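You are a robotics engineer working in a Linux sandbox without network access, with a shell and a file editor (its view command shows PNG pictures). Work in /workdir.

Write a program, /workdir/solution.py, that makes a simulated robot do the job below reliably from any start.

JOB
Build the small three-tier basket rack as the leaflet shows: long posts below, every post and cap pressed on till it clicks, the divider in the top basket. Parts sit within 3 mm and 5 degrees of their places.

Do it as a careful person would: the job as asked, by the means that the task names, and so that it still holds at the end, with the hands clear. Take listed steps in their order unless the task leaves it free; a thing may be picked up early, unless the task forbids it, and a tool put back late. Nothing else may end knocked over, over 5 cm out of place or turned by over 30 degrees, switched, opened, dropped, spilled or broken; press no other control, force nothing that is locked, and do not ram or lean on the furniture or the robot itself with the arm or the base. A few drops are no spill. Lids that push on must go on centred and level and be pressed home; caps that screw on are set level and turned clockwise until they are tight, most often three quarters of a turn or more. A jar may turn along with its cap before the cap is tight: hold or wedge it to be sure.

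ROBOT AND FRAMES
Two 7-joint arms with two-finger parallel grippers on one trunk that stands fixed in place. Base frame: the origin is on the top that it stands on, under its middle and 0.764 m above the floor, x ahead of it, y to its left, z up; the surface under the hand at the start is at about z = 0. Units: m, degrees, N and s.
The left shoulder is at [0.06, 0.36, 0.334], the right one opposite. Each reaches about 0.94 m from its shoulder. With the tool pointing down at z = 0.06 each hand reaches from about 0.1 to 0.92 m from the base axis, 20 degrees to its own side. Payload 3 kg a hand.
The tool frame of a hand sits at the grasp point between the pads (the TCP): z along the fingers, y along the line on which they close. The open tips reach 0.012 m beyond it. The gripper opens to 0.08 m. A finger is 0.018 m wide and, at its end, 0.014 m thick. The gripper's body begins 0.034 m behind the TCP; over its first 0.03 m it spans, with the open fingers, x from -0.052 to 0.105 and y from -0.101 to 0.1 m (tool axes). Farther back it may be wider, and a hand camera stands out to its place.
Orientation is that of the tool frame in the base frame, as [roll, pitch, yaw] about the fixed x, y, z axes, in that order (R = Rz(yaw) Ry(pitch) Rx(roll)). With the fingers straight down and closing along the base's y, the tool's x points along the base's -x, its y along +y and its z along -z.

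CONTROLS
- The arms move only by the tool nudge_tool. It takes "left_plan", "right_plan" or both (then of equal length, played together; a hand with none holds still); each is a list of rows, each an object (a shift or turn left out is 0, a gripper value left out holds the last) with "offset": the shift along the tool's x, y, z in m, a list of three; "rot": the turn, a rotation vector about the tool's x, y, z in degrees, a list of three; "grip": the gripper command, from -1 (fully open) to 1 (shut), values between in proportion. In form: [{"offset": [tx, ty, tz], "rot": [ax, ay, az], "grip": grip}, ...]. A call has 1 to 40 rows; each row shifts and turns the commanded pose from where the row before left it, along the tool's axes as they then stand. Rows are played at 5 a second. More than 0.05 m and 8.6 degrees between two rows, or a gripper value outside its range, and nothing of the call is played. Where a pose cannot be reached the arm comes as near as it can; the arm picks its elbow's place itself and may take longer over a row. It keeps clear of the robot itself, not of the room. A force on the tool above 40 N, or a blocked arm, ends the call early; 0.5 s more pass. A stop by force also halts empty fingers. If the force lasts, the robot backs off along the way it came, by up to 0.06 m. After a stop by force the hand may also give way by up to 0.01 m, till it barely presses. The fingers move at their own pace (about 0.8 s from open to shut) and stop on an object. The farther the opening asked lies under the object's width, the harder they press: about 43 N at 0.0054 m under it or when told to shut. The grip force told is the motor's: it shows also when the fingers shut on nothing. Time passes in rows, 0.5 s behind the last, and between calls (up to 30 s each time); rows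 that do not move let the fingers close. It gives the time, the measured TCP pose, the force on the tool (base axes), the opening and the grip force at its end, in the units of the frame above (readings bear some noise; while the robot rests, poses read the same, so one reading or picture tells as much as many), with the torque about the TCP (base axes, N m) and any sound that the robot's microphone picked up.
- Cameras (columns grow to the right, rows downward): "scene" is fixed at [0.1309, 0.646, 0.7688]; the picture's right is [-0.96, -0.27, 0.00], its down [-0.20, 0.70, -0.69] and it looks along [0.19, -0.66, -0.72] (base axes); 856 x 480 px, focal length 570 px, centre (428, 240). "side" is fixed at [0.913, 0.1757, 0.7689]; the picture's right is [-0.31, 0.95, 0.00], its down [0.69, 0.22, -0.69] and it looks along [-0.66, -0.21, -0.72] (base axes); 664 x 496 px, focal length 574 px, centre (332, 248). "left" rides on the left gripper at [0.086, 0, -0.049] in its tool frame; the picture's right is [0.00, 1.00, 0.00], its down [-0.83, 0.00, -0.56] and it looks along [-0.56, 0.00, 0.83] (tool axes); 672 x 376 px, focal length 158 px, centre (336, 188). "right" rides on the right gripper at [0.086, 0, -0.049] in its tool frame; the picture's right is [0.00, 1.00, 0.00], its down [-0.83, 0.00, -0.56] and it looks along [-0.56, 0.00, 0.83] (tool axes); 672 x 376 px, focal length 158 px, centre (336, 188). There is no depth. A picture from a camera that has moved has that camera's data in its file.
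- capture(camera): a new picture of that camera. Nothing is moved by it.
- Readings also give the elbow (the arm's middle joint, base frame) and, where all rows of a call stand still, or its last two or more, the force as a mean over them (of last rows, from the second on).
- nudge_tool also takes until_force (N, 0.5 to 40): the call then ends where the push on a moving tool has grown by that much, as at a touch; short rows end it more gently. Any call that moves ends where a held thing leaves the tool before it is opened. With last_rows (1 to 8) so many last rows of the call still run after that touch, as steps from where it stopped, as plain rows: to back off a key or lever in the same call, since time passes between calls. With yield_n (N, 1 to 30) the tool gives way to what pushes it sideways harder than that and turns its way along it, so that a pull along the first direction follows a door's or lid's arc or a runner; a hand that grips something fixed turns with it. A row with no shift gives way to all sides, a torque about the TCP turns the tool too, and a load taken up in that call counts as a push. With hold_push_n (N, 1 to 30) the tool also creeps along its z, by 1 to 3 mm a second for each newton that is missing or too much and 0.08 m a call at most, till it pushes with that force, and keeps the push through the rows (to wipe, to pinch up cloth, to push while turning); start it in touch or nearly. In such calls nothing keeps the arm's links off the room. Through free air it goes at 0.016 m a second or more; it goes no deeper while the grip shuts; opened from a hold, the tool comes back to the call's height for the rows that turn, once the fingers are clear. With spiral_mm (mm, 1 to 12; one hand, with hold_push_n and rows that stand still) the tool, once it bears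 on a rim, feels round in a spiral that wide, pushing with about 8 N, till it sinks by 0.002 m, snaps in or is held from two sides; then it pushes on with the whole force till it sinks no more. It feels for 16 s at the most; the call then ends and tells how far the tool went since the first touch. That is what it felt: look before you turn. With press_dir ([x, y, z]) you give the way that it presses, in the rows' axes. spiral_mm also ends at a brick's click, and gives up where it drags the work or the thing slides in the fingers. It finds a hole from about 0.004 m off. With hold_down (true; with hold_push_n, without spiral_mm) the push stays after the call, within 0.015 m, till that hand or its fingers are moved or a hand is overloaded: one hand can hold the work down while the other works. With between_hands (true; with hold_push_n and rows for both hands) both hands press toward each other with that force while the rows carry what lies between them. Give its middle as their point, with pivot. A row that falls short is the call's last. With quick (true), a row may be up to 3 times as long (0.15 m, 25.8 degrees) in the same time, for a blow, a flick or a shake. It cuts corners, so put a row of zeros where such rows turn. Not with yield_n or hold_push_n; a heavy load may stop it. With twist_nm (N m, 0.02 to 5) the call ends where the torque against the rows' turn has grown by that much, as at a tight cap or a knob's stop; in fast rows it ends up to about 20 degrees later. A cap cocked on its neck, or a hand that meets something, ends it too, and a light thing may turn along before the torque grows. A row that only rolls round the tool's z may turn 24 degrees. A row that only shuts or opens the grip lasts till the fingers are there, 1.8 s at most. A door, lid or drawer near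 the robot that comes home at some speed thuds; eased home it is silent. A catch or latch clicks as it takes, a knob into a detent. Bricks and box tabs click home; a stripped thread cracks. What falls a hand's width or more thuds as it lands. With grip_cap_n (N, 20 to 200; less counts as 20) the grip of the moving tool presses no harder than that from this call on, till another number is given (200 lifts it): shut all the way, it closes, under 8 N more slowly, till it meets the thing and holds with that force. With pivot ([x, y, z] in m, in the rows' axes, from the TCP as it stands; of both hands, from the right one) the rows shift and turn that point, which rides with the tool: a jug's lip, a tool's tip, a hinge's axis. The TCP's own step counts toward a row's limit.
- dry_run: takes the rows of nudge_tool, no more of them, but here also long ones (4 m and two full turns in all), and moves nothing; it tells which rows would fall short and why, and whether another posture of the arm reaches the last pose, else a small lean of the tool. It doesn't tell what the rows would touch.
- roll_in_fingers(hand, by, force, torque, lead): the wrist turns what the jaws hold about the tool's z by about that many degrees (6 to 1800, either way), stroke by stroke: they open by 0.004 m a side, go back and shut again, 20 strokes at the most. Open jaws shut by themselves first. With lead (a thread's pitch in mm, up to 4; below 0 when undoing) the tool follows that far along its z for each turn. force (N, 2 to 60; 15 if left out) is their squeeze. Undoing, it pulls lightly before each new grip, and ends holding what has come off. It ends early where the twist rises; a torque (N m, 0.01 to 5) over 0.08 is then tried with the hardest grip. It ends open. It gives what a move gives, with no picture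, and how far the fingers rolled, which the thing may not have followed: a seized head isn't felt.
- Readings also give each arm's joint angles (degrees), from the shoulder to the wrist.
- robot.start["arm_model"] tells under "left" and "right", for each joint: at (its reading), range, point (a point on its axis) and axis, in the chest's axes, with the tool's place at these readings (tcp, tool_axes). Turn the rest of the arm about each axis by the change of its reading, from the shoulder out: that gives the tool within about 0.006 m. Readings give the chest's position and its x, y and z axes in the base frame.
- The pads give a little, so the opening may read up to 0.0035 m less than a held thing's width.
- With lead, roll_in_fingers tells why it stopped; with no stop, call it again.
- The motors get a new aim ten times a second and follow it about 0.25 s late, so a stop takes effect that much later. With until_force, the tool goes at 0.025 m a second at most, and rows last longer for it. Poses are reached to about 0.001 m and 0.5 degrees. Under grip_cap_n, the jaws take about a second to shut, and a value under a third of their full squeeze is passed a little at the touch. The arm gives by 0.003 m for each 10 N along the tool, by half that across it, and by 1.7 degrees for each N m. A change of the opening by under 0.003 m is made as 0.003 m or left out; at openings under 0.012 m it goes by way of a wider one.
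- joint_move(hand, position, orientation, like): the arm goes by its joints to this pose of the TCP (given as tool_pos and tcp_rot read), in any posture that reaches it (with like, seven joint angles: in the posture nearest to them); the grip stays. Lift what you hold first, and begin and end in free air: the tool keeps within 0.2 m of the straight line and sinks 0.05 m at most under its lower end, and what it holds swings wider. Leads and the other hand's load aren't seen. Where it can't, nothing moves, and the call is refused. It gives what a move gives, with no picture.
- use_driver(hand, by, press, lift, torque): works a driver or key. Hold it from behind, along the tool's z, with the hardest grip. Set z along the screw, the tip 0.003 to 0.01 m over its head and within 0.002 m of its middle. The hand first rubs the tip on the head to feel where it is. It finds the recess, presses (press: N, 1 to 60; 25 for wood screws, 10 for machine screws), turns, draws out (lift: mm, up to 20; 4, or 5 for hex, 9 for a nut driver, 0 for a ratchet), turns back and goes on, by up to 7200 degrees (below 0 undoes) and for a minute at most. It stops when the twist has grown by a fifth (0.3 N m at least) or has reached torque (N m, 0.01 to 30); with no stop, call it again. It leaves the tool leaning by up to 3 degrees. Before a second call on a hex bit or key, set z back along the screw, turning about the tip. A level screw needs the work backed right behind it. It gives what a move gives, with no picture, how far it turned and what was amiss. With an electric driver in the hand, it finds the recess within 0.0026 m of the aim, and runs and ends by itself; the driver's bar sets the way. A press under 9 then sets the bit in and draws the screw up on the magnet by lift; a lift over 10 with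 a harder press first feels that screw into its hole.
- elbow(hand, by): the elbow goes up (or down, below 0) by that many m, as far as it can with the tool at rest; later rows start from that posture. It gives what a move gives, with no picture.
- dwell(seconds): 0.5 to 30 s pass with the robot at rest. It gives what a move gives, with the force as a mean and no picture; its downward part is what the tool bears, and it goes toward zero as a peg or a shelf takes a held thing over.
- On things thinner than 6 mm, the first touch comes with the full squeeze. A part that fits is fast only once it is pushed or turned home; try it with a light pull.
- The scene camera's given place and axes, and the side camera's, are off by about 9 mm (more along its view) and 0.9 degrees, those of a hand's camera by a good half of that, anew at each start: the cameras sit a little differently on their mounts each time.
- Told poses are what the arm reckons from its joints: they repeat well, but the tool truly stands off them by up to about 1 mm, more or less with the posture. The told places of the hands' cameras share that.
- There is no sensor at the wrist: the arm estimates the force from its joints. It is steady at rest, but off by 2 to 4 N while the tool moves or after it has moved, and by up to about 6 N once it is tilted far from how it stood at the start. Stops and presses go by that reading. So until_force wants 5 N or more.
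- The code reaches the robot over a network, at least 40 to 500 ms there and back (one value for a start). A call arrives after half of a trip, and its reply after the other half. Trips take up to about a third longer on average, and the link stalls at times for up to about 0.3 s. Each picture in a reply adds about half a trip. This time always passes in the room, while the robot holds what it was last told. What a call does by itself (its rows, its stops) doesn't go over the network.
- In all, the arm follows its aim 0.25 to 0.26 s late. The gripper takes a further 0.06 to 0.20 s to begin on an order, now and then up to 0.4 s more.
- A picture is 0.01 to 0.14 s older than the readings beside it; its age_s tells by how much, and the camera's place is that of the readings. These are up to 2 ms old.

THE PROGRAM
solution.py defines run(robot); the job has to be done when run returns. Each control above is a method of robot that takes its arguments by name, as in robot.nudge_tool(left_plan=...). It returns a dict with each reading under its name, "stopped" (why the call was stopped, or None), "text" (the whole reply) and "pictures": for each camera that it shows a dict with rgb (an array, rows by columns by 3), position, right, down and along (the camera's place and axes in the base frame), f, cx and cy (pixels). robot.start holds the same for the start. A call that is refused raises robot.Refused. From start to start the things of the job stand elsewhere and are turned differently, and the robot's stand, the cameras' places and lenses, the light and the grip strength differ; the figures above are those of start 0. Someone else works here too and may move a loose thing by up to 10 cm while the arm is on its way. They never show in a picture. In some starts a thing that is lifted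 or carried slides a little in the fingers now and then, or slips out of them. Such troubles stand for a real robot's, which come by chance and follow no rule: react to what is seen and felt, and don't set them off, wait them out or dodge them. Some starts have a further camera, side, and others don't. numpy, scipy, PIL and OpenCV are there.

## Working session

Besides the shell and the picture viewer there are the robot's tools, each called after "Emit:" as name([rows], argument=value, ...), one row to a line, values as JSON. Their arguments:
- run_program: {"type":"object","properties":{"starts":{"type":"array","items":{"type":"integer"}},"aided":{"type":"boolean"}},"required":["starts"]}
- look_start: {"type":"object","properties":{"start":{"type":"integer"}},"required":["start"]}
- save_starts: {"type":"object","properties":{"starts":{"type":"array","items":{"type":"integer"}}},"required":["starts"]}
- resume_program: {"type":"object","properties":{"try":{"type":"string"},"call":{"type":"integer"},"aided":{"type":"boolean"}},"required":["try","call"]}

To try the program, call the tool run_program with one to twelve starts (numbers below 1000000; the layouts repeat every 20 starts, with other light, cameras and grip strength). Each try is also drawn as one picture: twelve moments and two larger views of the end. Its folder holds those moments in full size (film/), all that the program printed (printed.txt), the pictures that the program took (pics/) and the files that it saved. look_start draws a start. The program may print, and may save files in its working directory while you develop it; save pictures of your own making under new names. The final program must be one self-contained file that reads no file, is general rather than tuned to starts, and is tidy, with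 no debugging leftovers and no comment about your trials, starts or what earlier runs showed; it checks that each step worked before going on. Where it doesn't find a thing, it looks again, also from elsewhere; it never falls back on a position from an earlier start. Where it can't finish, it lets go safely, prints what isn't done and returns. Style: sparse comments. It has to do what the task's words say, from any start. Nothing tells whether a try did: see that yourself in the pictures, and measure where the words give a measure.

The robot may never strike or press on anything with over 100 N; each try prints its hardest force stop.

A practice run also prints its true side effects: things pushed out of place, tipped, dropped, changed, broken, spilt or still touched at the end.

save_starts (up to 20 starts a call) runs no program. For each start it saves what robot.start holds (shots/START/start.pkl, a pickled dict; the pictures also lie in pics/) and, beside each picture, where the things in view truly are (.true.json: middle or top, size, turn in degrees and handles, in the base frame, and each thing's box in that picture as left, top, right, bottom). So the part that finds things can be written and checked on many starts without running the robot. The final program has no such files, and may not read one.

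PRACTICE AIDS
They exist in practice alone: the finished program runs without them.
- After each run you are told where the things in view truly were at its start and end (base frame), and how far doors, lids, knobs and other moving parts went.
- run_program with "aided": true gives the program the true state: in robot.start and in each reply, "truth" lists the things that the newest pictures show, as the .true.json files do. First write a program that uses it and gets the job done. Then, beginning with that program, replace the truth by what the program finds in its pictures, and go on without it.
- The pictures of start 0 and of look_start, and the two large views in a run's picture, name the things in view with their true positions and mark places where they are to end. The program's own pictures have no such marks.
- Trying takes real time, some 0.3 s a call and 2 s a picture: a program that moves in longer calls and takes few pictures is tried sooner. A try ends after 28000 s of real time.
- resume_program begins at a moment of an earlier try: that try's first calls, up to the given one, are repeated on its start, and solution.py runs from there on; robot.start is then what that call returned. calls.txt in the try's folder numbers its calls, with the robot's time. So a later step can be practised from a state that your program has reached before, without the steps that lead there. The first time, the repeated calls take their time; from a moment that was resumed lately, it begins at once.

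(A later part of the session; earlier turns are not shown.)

View /workdir/v/m0.png

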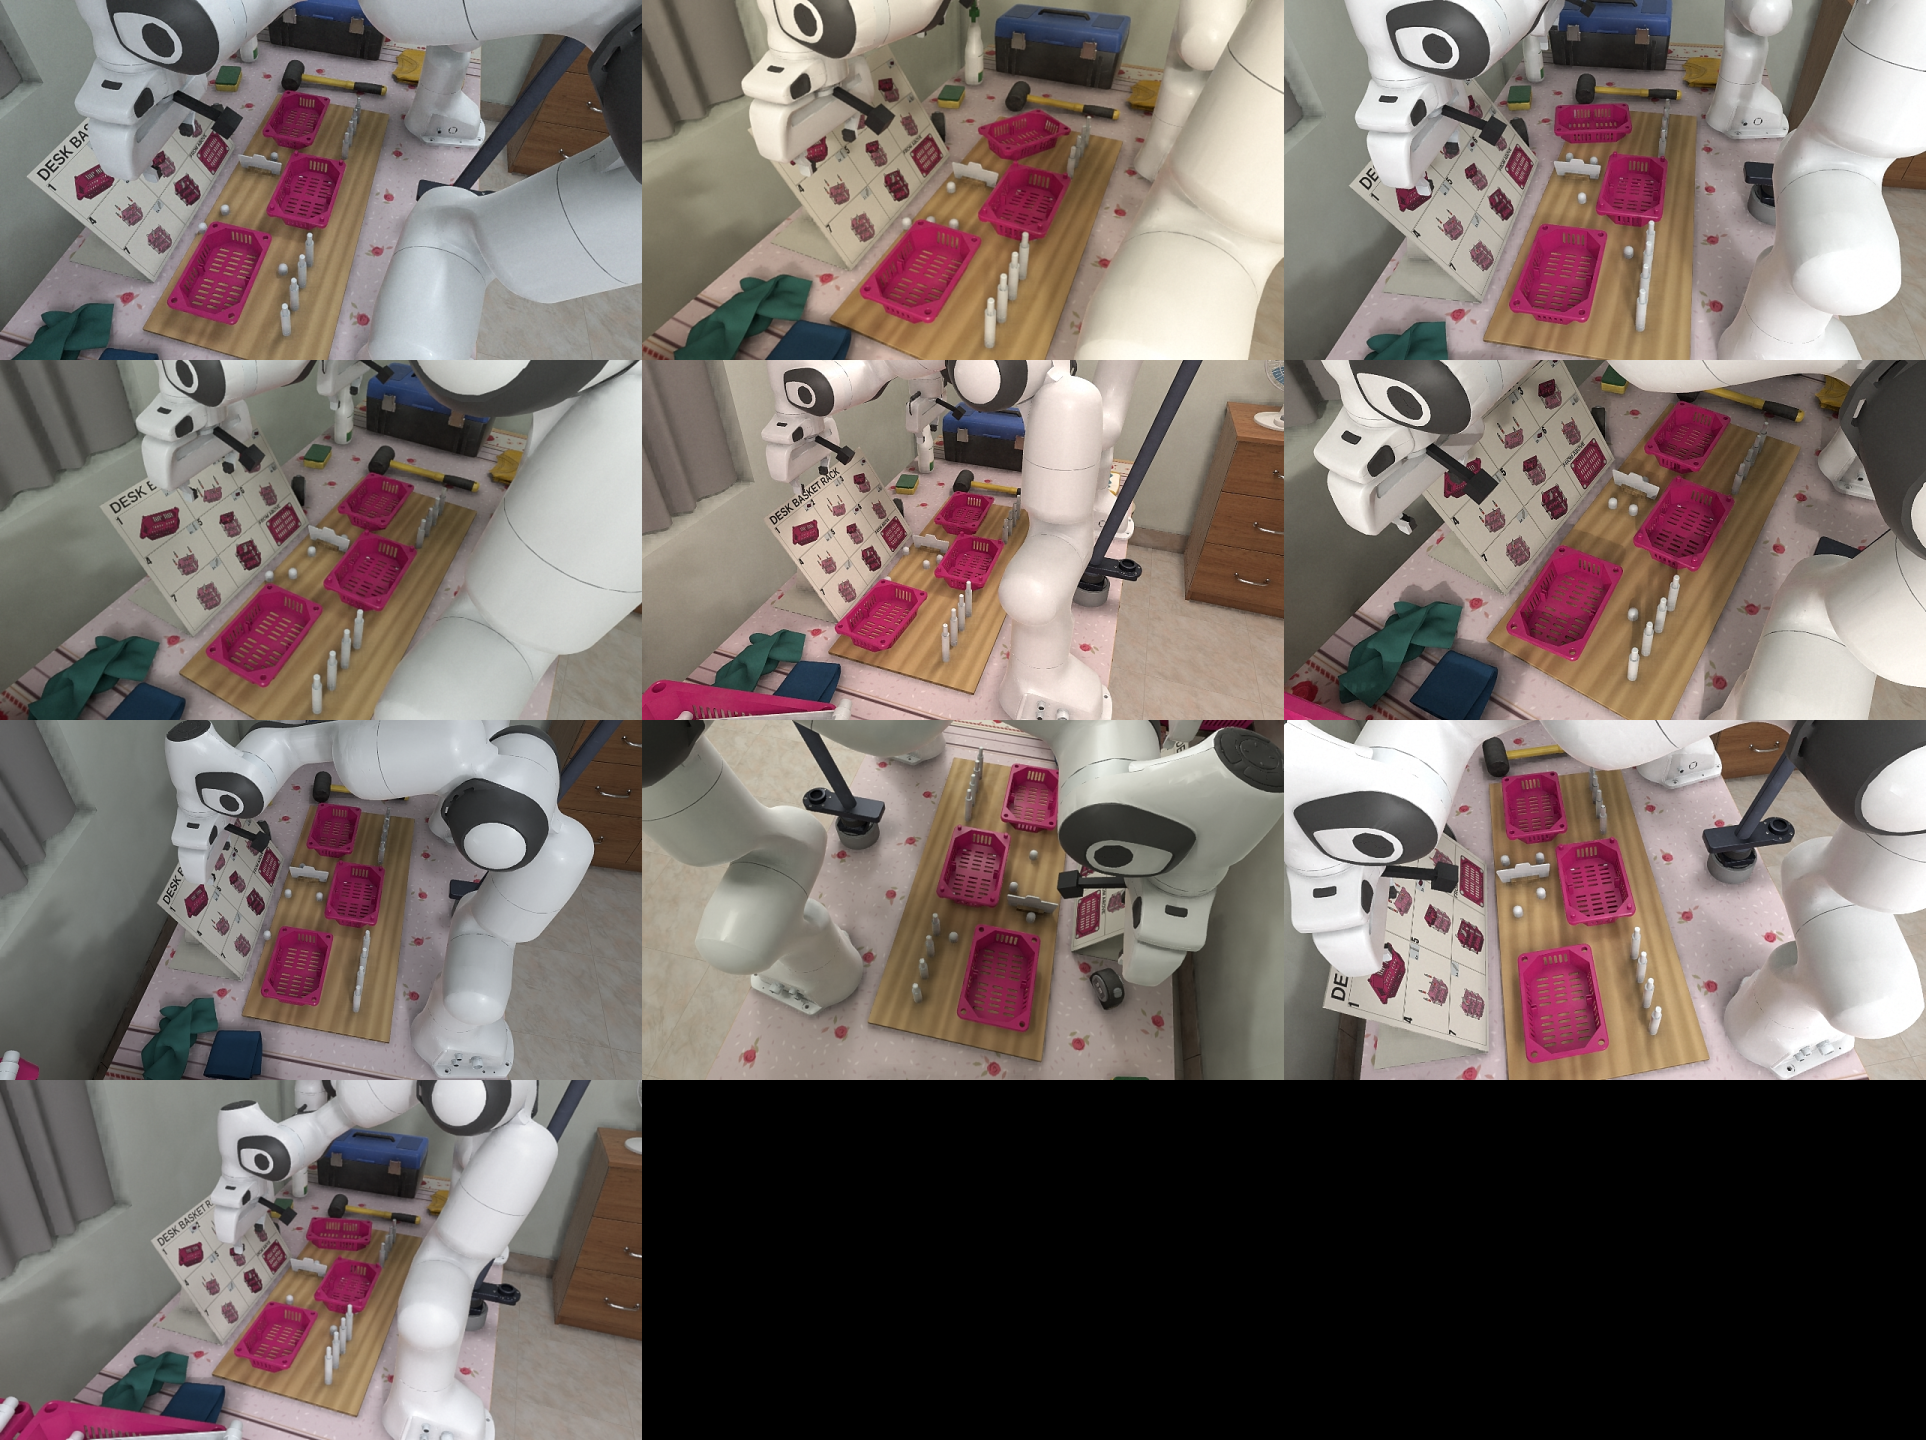

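View /workdir/v/m10.png

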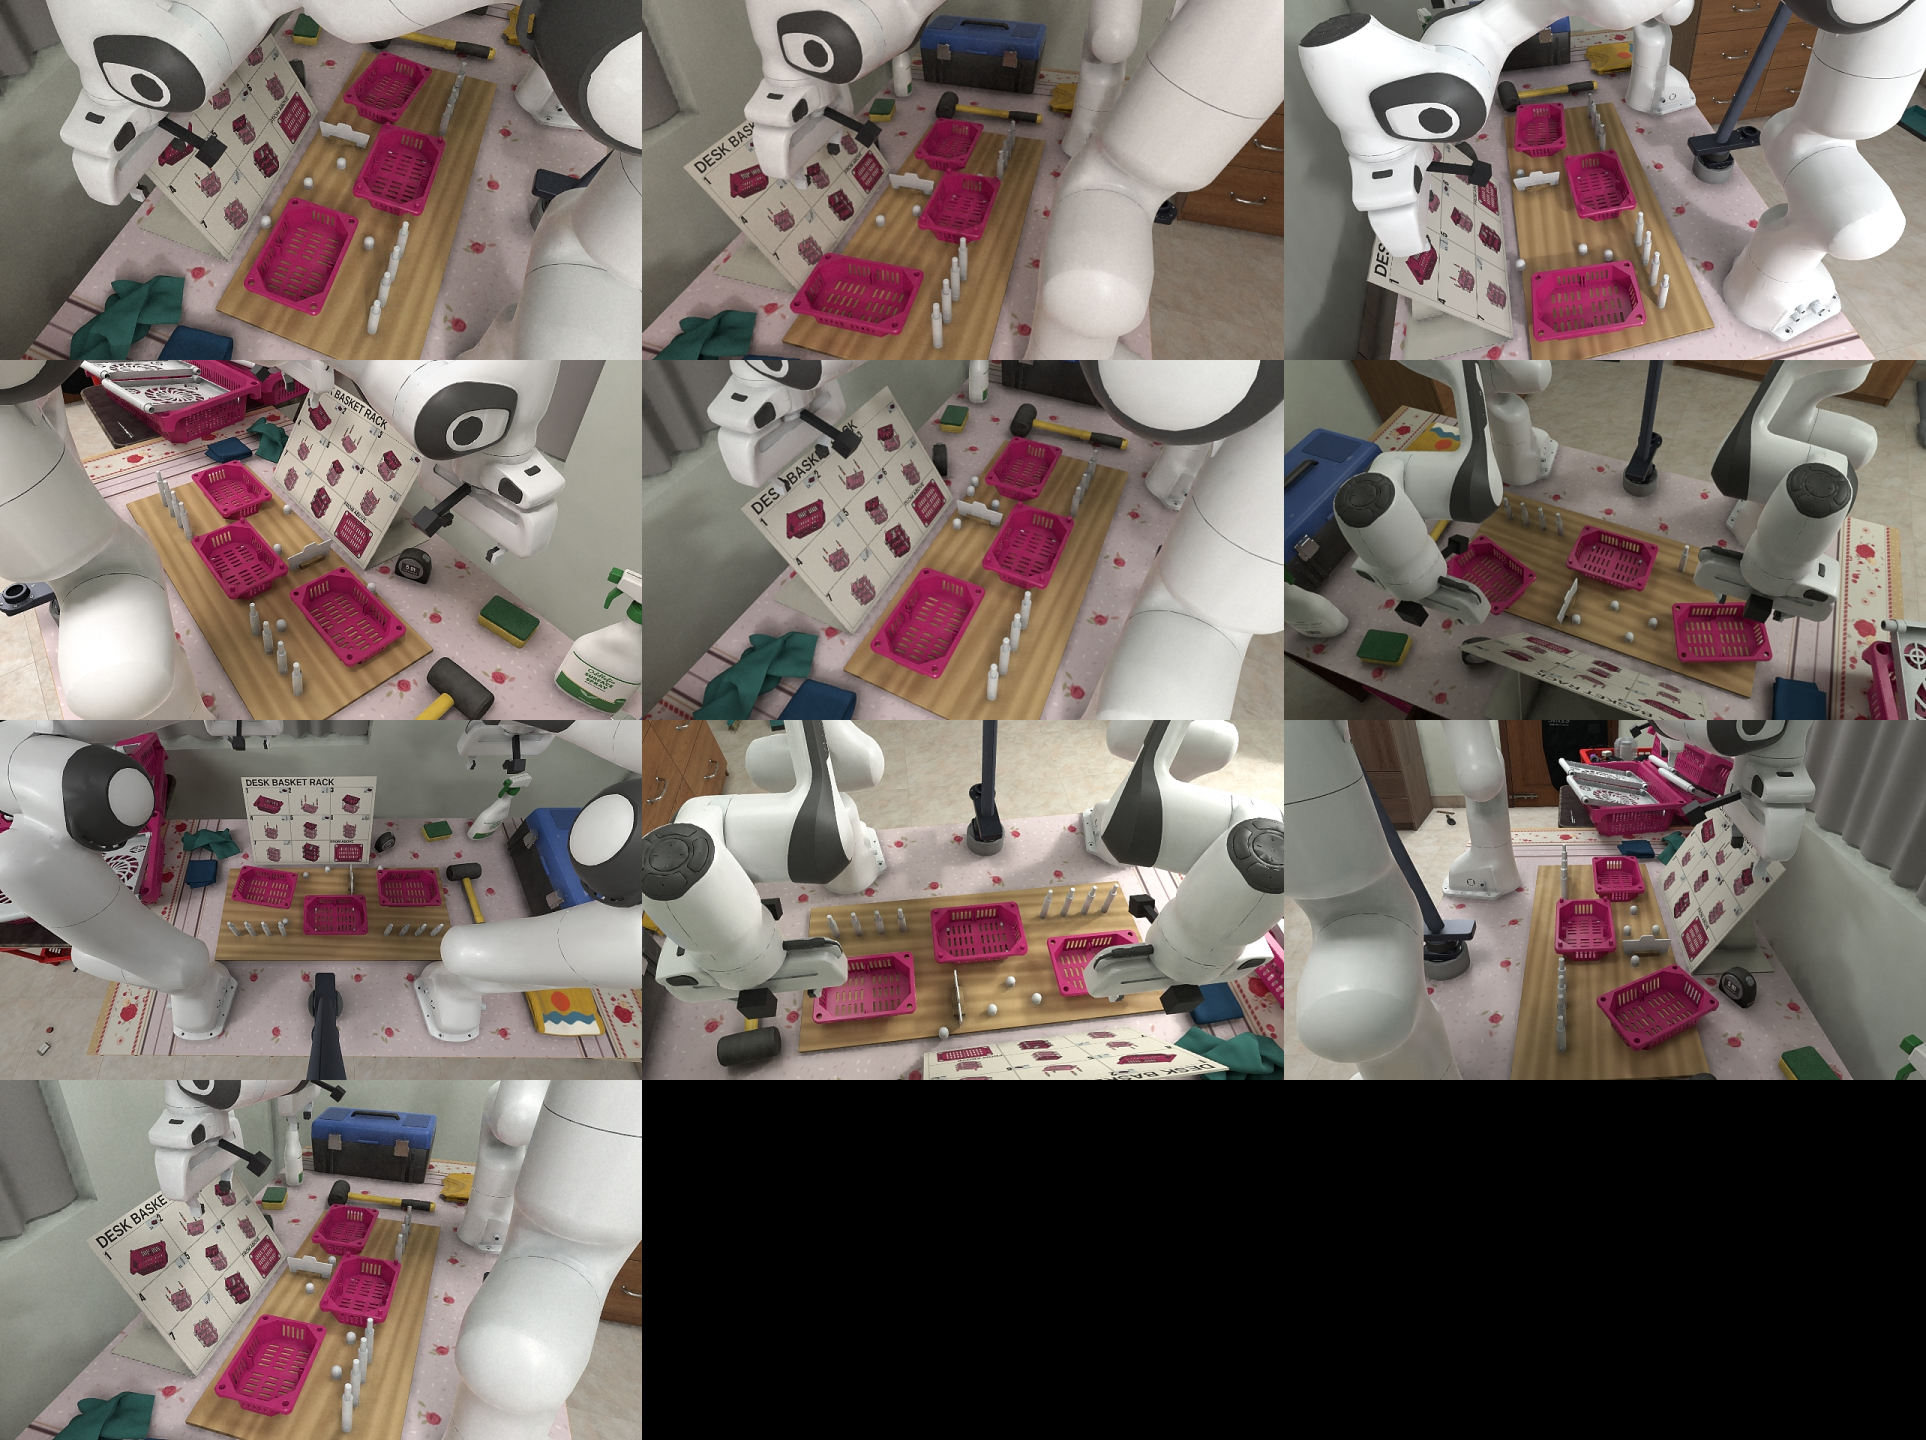

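```bash
cd /workdir; cat > base.py <<'E'
import numpy as np, cv2, pickle
from scipy.spatial.transform import Rotation as Rot
def Rz(a): return Rot.from_euler('z',a,degrees=True).as_matrix()
def Ry(a): return Rot.from_euler('y',a,degrees=True).as_matrix()
def Rx(a): return Rot.from_euler('x',a,degrees=True).as_matrix()
DOWN=np.diag([-1.,1,-1])
class B:
    def __init__(s,robot):
        s.r=robot; s.last=robot.start; s.n=0; s.log=[]
    def pose(s,h):
        return np.array(s.last[h+'_tool_pos']), Rot.from_euler('xyz',s.last[h+'_tcp_rot'],degrees=True).as_matrix()
    def rows(s,h,p,R,step=0.04,ang=8,grip=None,start=None):
        p0,R0=start or s.pose(h)
        rv=Rot.from_matrix(R0.T@R).as_rotvec(degrees=True)
        n=int(max(1,np.ceil(np.linalg.norm(p-p0)/step),np.ceil(np.linalg.norm(rv)/ang)))
        rows=[]
        for i in range(n):
            Ri=R0@Rot.from_rotvec(rv*i/n,degrees=True).as_matrix()
            r={'offset':(Ri.T@(p-p0)/n).tolist(),'rot':(rv/n).tolist()}
            if grip is not None: r['grip']=grip
            rows.append(r)
        return rows
    def go(s,h,p,R,step=0.04,grip=None,**kw):
        rows=s.rows(h,np.array(p,float),R,step,grip=grip)
        for i in range(0,len(rows),40):
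            s.last=s.r.nudge_tool(**{h+'_plan':rows[i:i+40]},**kw)
        print('go',h,np.round(p,4),'->',s.last[h+'_tool_pos'],s.last[h+'_tcp_rot'],s.last[h+'_ft_force'],s.last['stopped'],list(s.last['pictures']))
        return s.last
    def snap(s,cam,name):
        r=s.r.capture(camera=cam)
        p=r['pictures'][cam]
        cv2.imwrite(f'{name}.png',p['rgb'][:,:,::-1])
        pickle.dump(r,open(f'{name}.pkl','wb'))
        return r
E
cat base.py > solution.py; cat >> solution.py <<'E'
def run(robot):
    b=B(robot)
    print(robot.start.get('truth'))
    b.go('right',[0.4,-0.35,0.33],DOWN)
    r=b.go('left',[0.40,0.10,0.30],DOWN)
    print(r['text']); print(r.keys())
    b.go('left',[0.46,0.10,0.26],Ry(-30)@DOWN)
    r=b.snap('left','lf0'); print(r['text'])
    for i,(y,x,z) in enumerate([(0.2,0.52,0.22),(0.08,0.52,0.22),(-0.02,0.52,0.22),(0.18,0.5,0.14),(0.08,0.5,0.14),(-0.02,0.5,0.14)]):
        b.go('left',[x,y,z],Ry(-20)@DOWN)
        b.snap('left',f'lf{i+1}')
    b.go('left',[0.4,0.3,0.3],DOWN)
    b.snap('scene','sc');b.snap('side','sd')
E
```

```text
(no output)
```

Emit:
run_program(starts=[0], aided=true)

```text
start 0: the program ran to its end; ended at 18 s after 19 calls; force stops 0; side effects: none; picture: runs/002_start0/film.png
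truly, at the start (base frame, m): small footed basket middle [0.31, 0.02, 0.041], turned -90.0 degrees; small basket middle [0.41, 0.265, 0.032], turned -90.0 degrees; small basket middle [0.41, -0.225, 0.032], turned -90.0 degrees; basket divider middle [0.45, -0.04, 0.035], turned -90.0 degrees; long post middle [0.26, 0.185, 0.06], turned -90.0 degrees; long post middle [0.26, 0.235, 0.06], turned -90.0 degrees; long post middle [0.26, 0.285, 0.06], turned -90.0 degrees; long post middle [0.26, 0.335, 0.06], turned -90.0 degrees; short post middle [0.26, -0.145, 0.05], turned -90.0 degrees; short post middle [0.26, -0.195, 0.05], turned -90.0 degrees; short post middle [0.26, -0.245, 0.05], turned -90.0 degrees; short post middle [0.26, -0.295, 0.05], turned -90.0 degrees; post cap middle [0.43, -0.087, 0.02], turned 64.0 degrees; post cap middle [0.505, 0.167, 0.02], turned 63.0 degrees; post cap middle [0.479, 0.107, 0.02], turned -170.0 degrees; post cap middle [0.306, 0.217, 0.02], turned -78.0 degrees
truly, at the end (base frame, m): small footed basket middle [0.31, 0.02, 0.041], turned -90.0 degrees; small basket middle [0.41, 0.265, 0.032], turned -90.0 degrees; small basket middle [0.41, -0.225, 0.032], turned -90.0 degrees; basket divider middle [0.45, -0.04, 0.035], turned -90.0 degrees; long post middle [0.26, 0.185, 0.06], turned -90.0 degrees; long post middle [0.26, 0.235, 0.06], turned -90.0 degrees; long post middle [0.26, 0.285, 0.06], turned -90.0 degrees; long post middle [0.26, 0.335, 0.06], turned -90.0 degrees; short post middle [0.26, -0.145, 0.05], turned -90.0 degrees; short post middle [0.26, -0.195, 0.05], turned -90.0 degrees; short post middle [0.26, -0.245, 0.05], turned -90.0 degrees; short post middle [0.26, -0.295, 0.05], turned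 -90.0 degrees; post cap middle [0.43, -0.087, 0.02], turned 64.0 degrees; post cap middle [0.505, 0.167, 0.02], turned 63.0 degrees; post cap middle [0.479, 0.107, 0.02], turned -170.0 degrees; post cap middle [0.306, 0.217, 0.02], turned -78.0 degrees
0.031]}, {'name': 'post cap', 'centre': [0.479, 0.107, 0.02], 'size': [0.019, 0.019, 0.022], 'yaw': -170.0, 'tilt': 0, 'foot_top_z': [0.009, 0.031]}, {'name': 'post cap', 'centre': [0.306, 0.217, 0.02], 'size': [0.019, 0.019, 0.022], 'yaw': -78.0, 'tilt': 0, 'foot_top_z': [0.009, 0.031]}]
go right [ 0.4  -0.35  0.33] -> [0.3999, -0.3499, 0.3295] [-180.0, 0.0, -180.0] [0.4, 0.1, 0.5] None []
go left [0.4 0.1 0.3] -> [0.3994, 0.1002, 0.2991] [179.9, -0.1, -179.9] [-1.2, 1.3, 1.1] None []
time: 3.6
left_tool_pos: [0.3994, 0.1002, 0.2991]
left_tcp_rot: [179.9, -0.1, -179.9]
left_ft_force: [-1.2, 1.3, 1.1]
left_ft_torque: [-0.01, 0.24, -0.13]
left_gripper_width: 0.08
left_grip_force: 0.0
left_joint angles: [16.5, -19.6, 20.3, 143.4, 8.1, 55.5, 31.1]
left_elbow: [0.02, 0.342, 0.6581]
right_tool_pos: [0.3998, -0.35, 0.3294]
right_tcp_rot: [-180.0, 0.0, -180.0]
right_ft_force: [0.3, -0.3, 0.4]
right_ft_torque: [-0.05, 0.05, -0.06]
right_gripper_width: 0.08
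right_grip_force: 0.1
right_joint angles: [4.4, -37.8, -2.5, 154.3, -1.7, 63.4, 3.2]
right_elbow: [-0.0682, -0.373, 0.634]
left joints allow a turn about the tool's z of: [250.0, -120.0]
chest position: [0.0001, 0.0001, 0.3341]
chest axes: [[1.0, -0.0001, 0.0], [0.0001, 1.0, 0.0], [0.0, 0.0, 1.0]]
dict_keys(['stopped', 'text', 'time', 'left_tool_pos', 'left_tcp_rot', 'left_ft_force', 'left_ft_torque', 'left_gripper_width', 'left_grip_force', 'left_joint angles', 'left_elbow', 'right_tool_pos', 'right_tcp_rot', 'right_ft_force', 'right_ft_torque', 'right_gripper_width', 'right_grip_force', 'right_joint angles', 'right_elbow', "left joints allow a turn about the tool's z of", 'chest position', 'chest axes', 'truth', 'pictures'])
go left [0.46 0.1  0.26] -> [0.4608, 0.099, 0.261] [-179.7, 30.1, -180.0] [-3.3, 0.3, 2.7] None []
taken
go left [0.52 0.2  0.22] -> [0.52, 0.2014, 0.2197] [180.0, 20.0, 180.0] [-1.9, -1.0, 1.8] None []
go left [0.52 0.08 0.22] -> [0.5198, 0.0799, 0.2201] [179.7, 20.1, 180.0] [0.0, 1.8, 1.4] None []
go left [ 0.52 -0.02  0.22] -> [0.5202, -0.02, 0.2203] [179.7, 20.1, 180.0] [-1.4, 2.0, 1.9] None []
go left [0.5  0.18 0.14] -> [0.5006, 0.1786, 0.1394] [-179.6, 19.7, 179.9] [-1.2, 0.4, 0.5] None []
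go left [0.5  0.08 0.14] -> [0.5, 0.0812, 0.14] [-179.8, 20.1, 180.0] [-0.5, 0.5, 2.9] None []
go left [ 0.5  -0.02  0.14] -> [0.5005, -0.0202, 0.1389] [179.9, 19.9, -179.9] [-0.4, 0.6, 1.7] None []
go left [0.4 0.3 0.3] -> [0.3986, 0.2995, 0.3006] [-179.8, 0.3, -179.9] [-0.3, -1.3, -0.1] None []
```

```bash
cd /workdir; ls runs/002_start0 runs/002_start0/*/; cat runs/002_start0/calls.txt | cut -c1-200
```

```text
runs/002_start0:
calls.txt
film
film.png
lf0.pkl
lf0.png
lf1.pkl
lf1.png
lf2.pkl
lf2.png
lf3.pkl
lf3.png
lf4.pkl
lf4.png
lf5.pkl
lf5.png
lf6.pkl
lf6.png
pics
printed.txt
sc.pkl
sc.png
sd.pkl
sd.png
solution.py

runs/002_start0/film/:
00_0s.png
01_0s.png
02_5s.png
03_5s.png
04_12s.png
05_12s.png
06_18s.png
07_18s.png
08_18s.png
09_18s.png
10_18s.png
11_18s.png

runs/002_start0/pics/:
000_left.json
000_left.png
000_right.json
000_right.png
000_scene.json
000_scene.png
000_side.json
000_side.png
005_left.json
005_left.png
007_left.json
007_left.png
009_left.json
009_left.png
011_left.json
011_left.png
014_left.json
014_left.png
016_left.json
016_left.png
018_left.json
018_left.png
021_scene.json
021_scene.png
022_side.json
022_side.png
1 1.9 s nudge_tool
2 3.6 s nudge_tool
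3 5.0 s nudge_tool
4 5.1 s capture
5 6.5 s nudge_tool
6 6.6 s capture
7 8.0 s nudge_tool
8 8.1 s capture
9 9.3 s nudge_tool
10 9.3 s capture
11 11.9 s nudge_tool
12 12.0 s capture
13 14.0 s nudge_tool
14 14.0 s capture
15 15.3 s nudge_tool
16 15.3 s capture
17 18.0 s nudge_tool
18 18.0 s capture
19 18.2 s capture
```

```bash
cd /workdir; python3 -c "
import cv2,numpy as np
ims=[cv2.imread(f'runs/002_start0/lf{i}.png')[::-1,::-1] for i in range(1,7)]
cv2.imwrite('v/a.png',np.vstack([np.hstack(ims[i:i+2]) for i in range(0,6,2)]))
"
```

```text
(no output)
```

View /workdir/v/a.png

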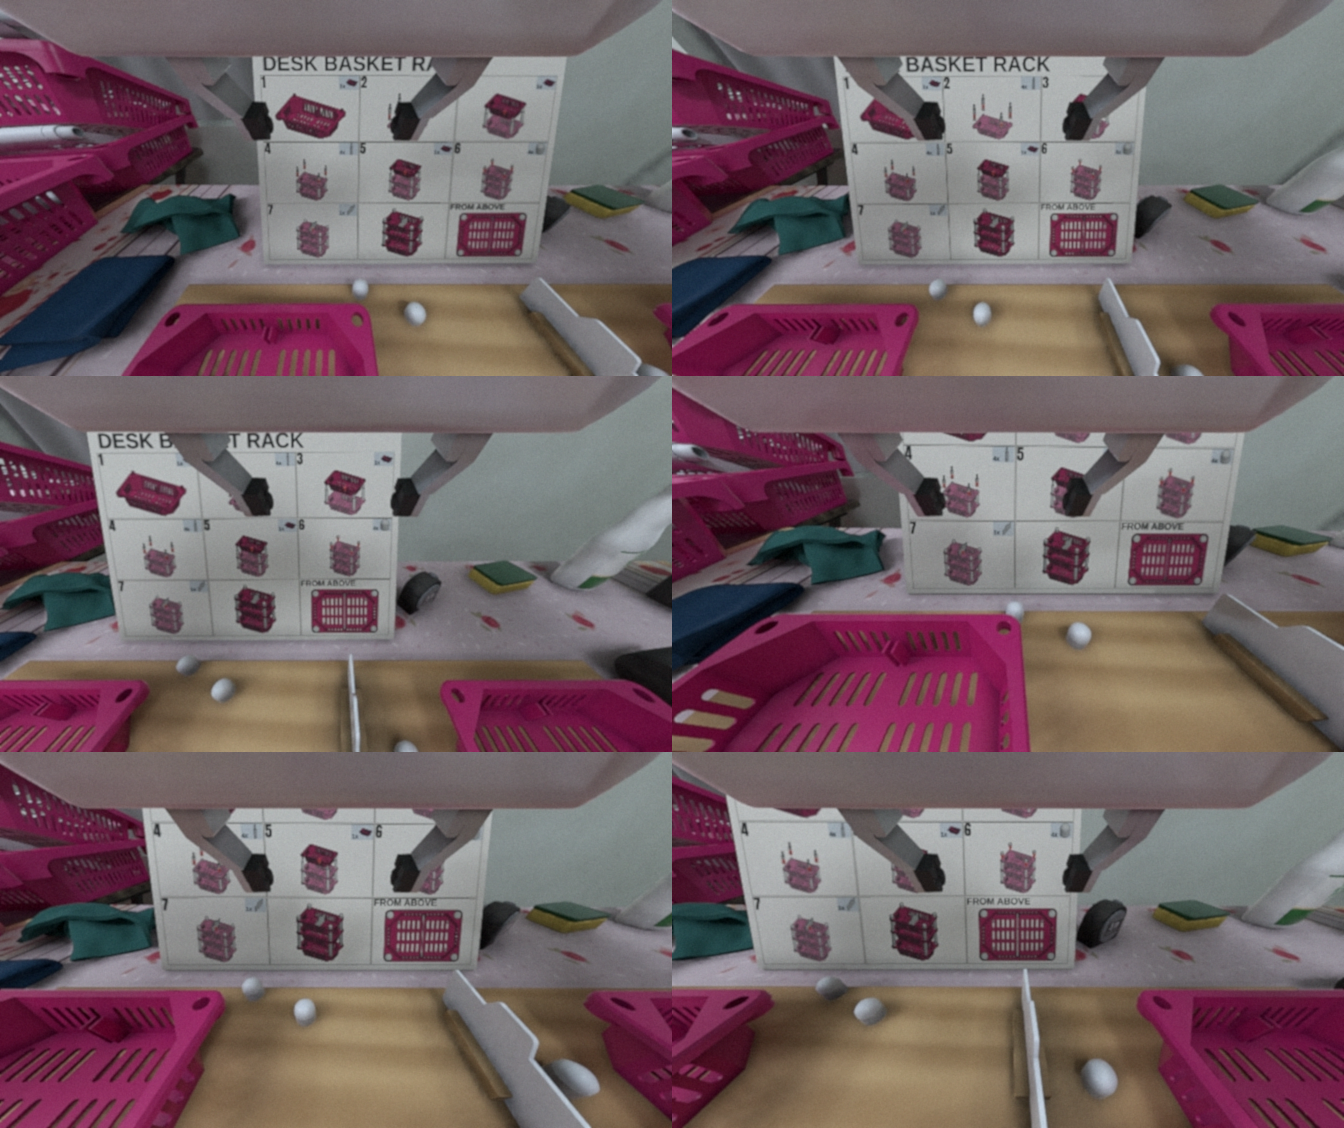

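```bash
cd /workdir; cat base.py > solution.py; cat >> solution.py <<'E'
def run(robot):
    b=B(robot)
    b.go('right',[0.4,-0.4,0.33],DOWN)
    b.go('left',[0.40,0.10,0.30],DOWN)
    # footed basket
    b.go('left',[0.39,0.02,0.16],DOWN); b.snap('left','fb0')
    b.go('left',[0.35,0.02,0.16],Ry(34)@DOWN); b.snap('left','fb1')
    b.go('left',[0.37,0.106,0.10],DOWN); b.snap('left','fb2')
    b.go('left',[0.40,0.106,0.10],DOWN); b.snap('left','fb3')
    b.go('left',[0.36,0.02,0.10],DOWN); b.snap('left','fb4')
    b.go('left',[0.36,0.02,0.2],DOWN)
    b.go('left',[0.26,0.26,0.2],DOWN)
    b.go('left',[0.26,0.26,0.14],DOWN); b.snap('left','p0')
    b.go('left',[0.26,0.285,0.09],DOWN); b.snap('left','p1')
    b.go('left',[0.26,0.285,0.2],DOWN)
    b.go('left',[0.479,0.107,0.2],DOWN)
    b.go('left',[0.479,0.107,0.04],DOWN); b.snap('left','c0')
    b.go('left',[0.479,0.107,0.2],DOWN)
    b.go('left',[0.45,-0.04,0.2],Rz(-90)@DOWN)
    b.go('left',[0.45,-0.04,0.10],Rz(-90)@DOWN); b.snap('left','d0')
    b.go('left',[0.45,-0.0,0.10],Rz(-90)@DOWN); b.snap('left','d1')
    b.go('left',[0.45,-0.0,0.2],Rz(-90)@DOWN)
    b.go('left',[0.45,0.1,0.2],DOWN)
    for i,(y,x,z) in enumerate([(0.1,0.6,0.28),(0.0,0.6,0.28),(0.1,0.57,0.18),(0.0,0.57,0.18)]):
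        b.go('left',[x,y,z],Ry(-20)@DOWN,until_force=6)
        b.snap('left',f'lf{i+1}')
    b.go('left',[0.4,0.3,0.3],DOWN)
E
```

```text
(no output)
```

Emit:
run_program(starts=[0])

```text
start 0: the program ran to its end; ended at 58 s after 39 calls; force stops 1, the hardest at 40 N; side effects: none; picture: runs/003_start0/film.png
truly, at the start (base frame, m): small footed basket middle [0.31, 0.02, 0.041], turned -90.0 degrees; small basket middle [0.41, 0.265, 0.032], turned -90.0 degrees; small basket middle [0.41, -0.225, 0.032], turned -90.0 degrees; basket divider middle [0.45, -0.04, 0.035], turned -90.0 degrees; long post middle [0.26, 0.185, 0.06], turned -90.0 degrees; long post middle [0.26, 0.235, 0.06], turned -90.0 degrees; long post middle [0.26, 0.285, 0.06], turned -90.0 degrees; long post middle [0.26, 0.335, 0.06], turned -90.0 degrees; short post middle [0.26, -0.145, 0.05], turned -90.0 degrees; short post middle [0.26, -0.195, 0.05], turned -90.0 degrees; short post middle [0.26, -0.245, 0.05], turned -90.0 degrees; short post middle [0.26, -0.295, 0.05], turned -90.0 degrees; post cap middle [0.43, -0.087, 0.02], turned 64.0 degrees; post cap middle [0.505, 0.167, 0.02], turned 63.0 degrees; post cap middle [0.479, 0.107, 0.02], turned -170.0 degrees; post cap middle [0.306, 0.217, 0.02], turned -78.0 degrees
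truly, at the end (base frame, m): small footed basket middle [0.31, 0.02, 0.041], turned -90.0 degrees; small basket middle [0.439, 0.278, 0.032], turned -104.0 degrees; small basket middle [0.41, -0.225, 0.032], turned -90.0 degrees; basket divider middle [0.45, -0.04, 0.035], turned -90.0 degrees; long post middle [0.26, 0.185, 0.06], turned -90.0 degrees; long post middle [0.26, 0.235, 0.06], turned -90.0 degrees; long post middle [0.26, 0.285, 0.06], turned -90.0 degrees; long post middle [0.26, 0.335, 0.06], turned -90.0 degrees; short post middle [0.26, -0.145, 0.05], turned -90.0 degrees; short post middle [0.26, -0.195, 0.05], turned -90.0 degrees; short post middle [0.26, -0.245, 0.05], turned -90.0 degrees; short post middle [0.26, -0.295, 0.05], turned -90.0 degrees; post cap middle [0.43, -0.087, 0.02], turned 64.0 degrees; post cap middle [0.511, 0.162, 0.02], turned 63.0 degrees; post cap middle [0.479, 0.107, 0.02], turned -170.0 degrees; post cap middle [0.306, 0.217, 0.02], turned -78.0 degrees
 1.6, 0.4] None []
go left [0.39 0.02 0.16] -> [0.3898, 0.0198, 0.16] [179.8, -0.1, -180.0] [0.0, 0.4, 1.5] None []
go left [0.35 0.02 0.16] -> [0.3504, 0.0197, 0.1599] [-179.3, -33.6, 179.5] [0.9, -0.7, -0.1] None []
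go left [0.37  0.106 0.1  ] -> [0.3703, 0.1069, 0.1002] [179.9, -0.1, -180.0] [0.2, -0.6, 2.0] None []
go left [0.4   0.106 0.1  ] -> [0.4006, 0.106, 0.1003] [179.8, -0.2, -180.0] [-1.0, 0.3, -0.1] None []
go left [0.36 0.02 0.1 ] -> [0.3593, 0.0194, 0.0999] [-179.9, 0.1, -179.9] [-0.1, 0.7, 0.3] None []
go left [0.36 0.02 0.2 ] -> [0.3593, 0.02, 0.2001] [-179.9, 0.1, -179.9] [-1.3, 1.3, -0.4] None []
go left [0.26 0.26 0.2 ] -> [0.2715, 0.2383, 0.2008] [179.9, 0.1, -179.9] [-1.1, -0.7, -0.9] None []
go left [0.26 0.26 0.14] -> [0.2713, 0.2384, 0.1987] [179.9, 0.0, -179.9] [-1.4, -0.6, -0.2] None []
go left [0.26  0.285 0.09 ] -> [0.272, 0.2394, 0.1957] [179.6, -0.6, -179.9] [-1.8, 0.6, 2.1] None []
go left [0.26  0.285 0.2  ] -> [0.2724, 0.2418, 0.1968] [179.6, -0.6, -179.9] [-0.2, -1.0, 0.6] None []
go left [0.479 0.107 0.2  ] -> [0.2983, 0.2254, 0.1967] [179.5, -0.7, -179.9] [-3.3, 1.3, 1.4] None []
go left [0.479 0.107 0.04 ] -> [0.4773, 0.1061, 0.0437] [179.5, -0.2, 179.7] [-0.7, -0.6, 2.0] stopped in row 7 (left hand): the force on the tool passed its limit at 40 N (the readings are from after the stop); the commanded pose is now the measured one []
go left [0.479 0.107 0.2  ] -> [0.4784, 0.108, 0.2001] [-179.9, 0.1, 179.7] [-0.6, 0.7, -1.1] None []
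go left [ 0.45 -0.04  0.2 ] -> [0.4514, -0.0398, 0.2001] [-179.9, 0.4, 90.3] [-2.4, 2.0, 0.9] None []
go left [ 0.45 -0.04  0.1 ] -> [0.4501, -0.0395, 0.1002] [179.8, -0.2, 90.3] [-1.3, 0.5, -0.1] None []
go left [ 0.45 -0.    0.1 ] -> [0.4495, -0.0008, 0.1006] [-179.8, 0.2, 89.7] [-0.7, -1.3, 0.7] None []
go left [ 0.45 -0.    0.2 ] -> [0.4498, 0.0004, 0.2] [-179.9, 0.1, 89.8] [-0.6, -0.1, -0.4] None []
go left [0.45 0.1  0.2 ] -> [0.4499, 0.0994, 0.1996] [179.9, 0.3, -179.6] [-0.7, -0.6, 0.5] None []
go left [0.6  0.1  0.28] -> [0.5997, 0.0997, 0.2793] [179.5, 19.7, 179.8] [-1.7, 1.0, 1.8] None []
go left [0.6  0.   0.28] -> [0.6001, 0.0004, 0.2806] [180.0, 19.9, -180.0] [-0.5, 2.2, 1.5] None []
go left [0.57 0.1  0.18] -> [0.5713, 0.0993, 0.1795] [-179.5, 20.6, -179.9] [-0.9, -1.3, 0.8] None []
go left [0.57 0.   0.18] -> [0.5693, -0.0001, 0.1794] [179.9, 19.8, 179.9] [-0.6, 2.5, 1.1] None []
go left [0.4 0.3 0.3] -> [0.3997, 0.3001, 0.3008] [-179.9, 0.1, -180.0] [-0.3, 0.3, 0.2] None []
```

```bash
cd /workdir; cat > mont.py <<'E'
import cv2,numpy as np,sys
out=sys.argv[1]; cols=int(sys.argv[2]); sc=float(sys.argv[3]); fs=sys.argv[4:]
ims=[]
for f in fs:
    im=cv2.imread(f)
    if im.shape[:2]==(376,672): im=im[::-1,::-1]
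    im=cv2.resize(im,None,fx=sc,fy=sc,interpolation=cv2.INTER_CUBIC if sc>1 else cv2.INTER_AREA)
    cv2.putText(im,f.split('/')[-1][:-4],(4,14),0,0.5,(0,255,255),1)
    ims.append(im)
H=max(i.shape[0] for i in ims);W=max(i.shape[1] for i in ims)
ims=[cv2.copyMakeBorder(i,0,H-i.shape[0],0,W-i.shape[1],0) for i in ims]
while len(ims)%cols: ims.append(ims[0]*0)
cv2.imwrite(out,np.vstack([np.hstack(ims[i:i+cols]) for i in range(0,len(ims),cols)]))
E
R=runs/003_start0; python3 mont.py v/a.png 2 1.3 $R/fb{0,1,2,3,4}.png $R/c0.png $R/d{0,1}.png;  python3 mont.py v/b.png 2 1.4 $R/lf{1,2,3,4}.png
```

```text
(no output)
```

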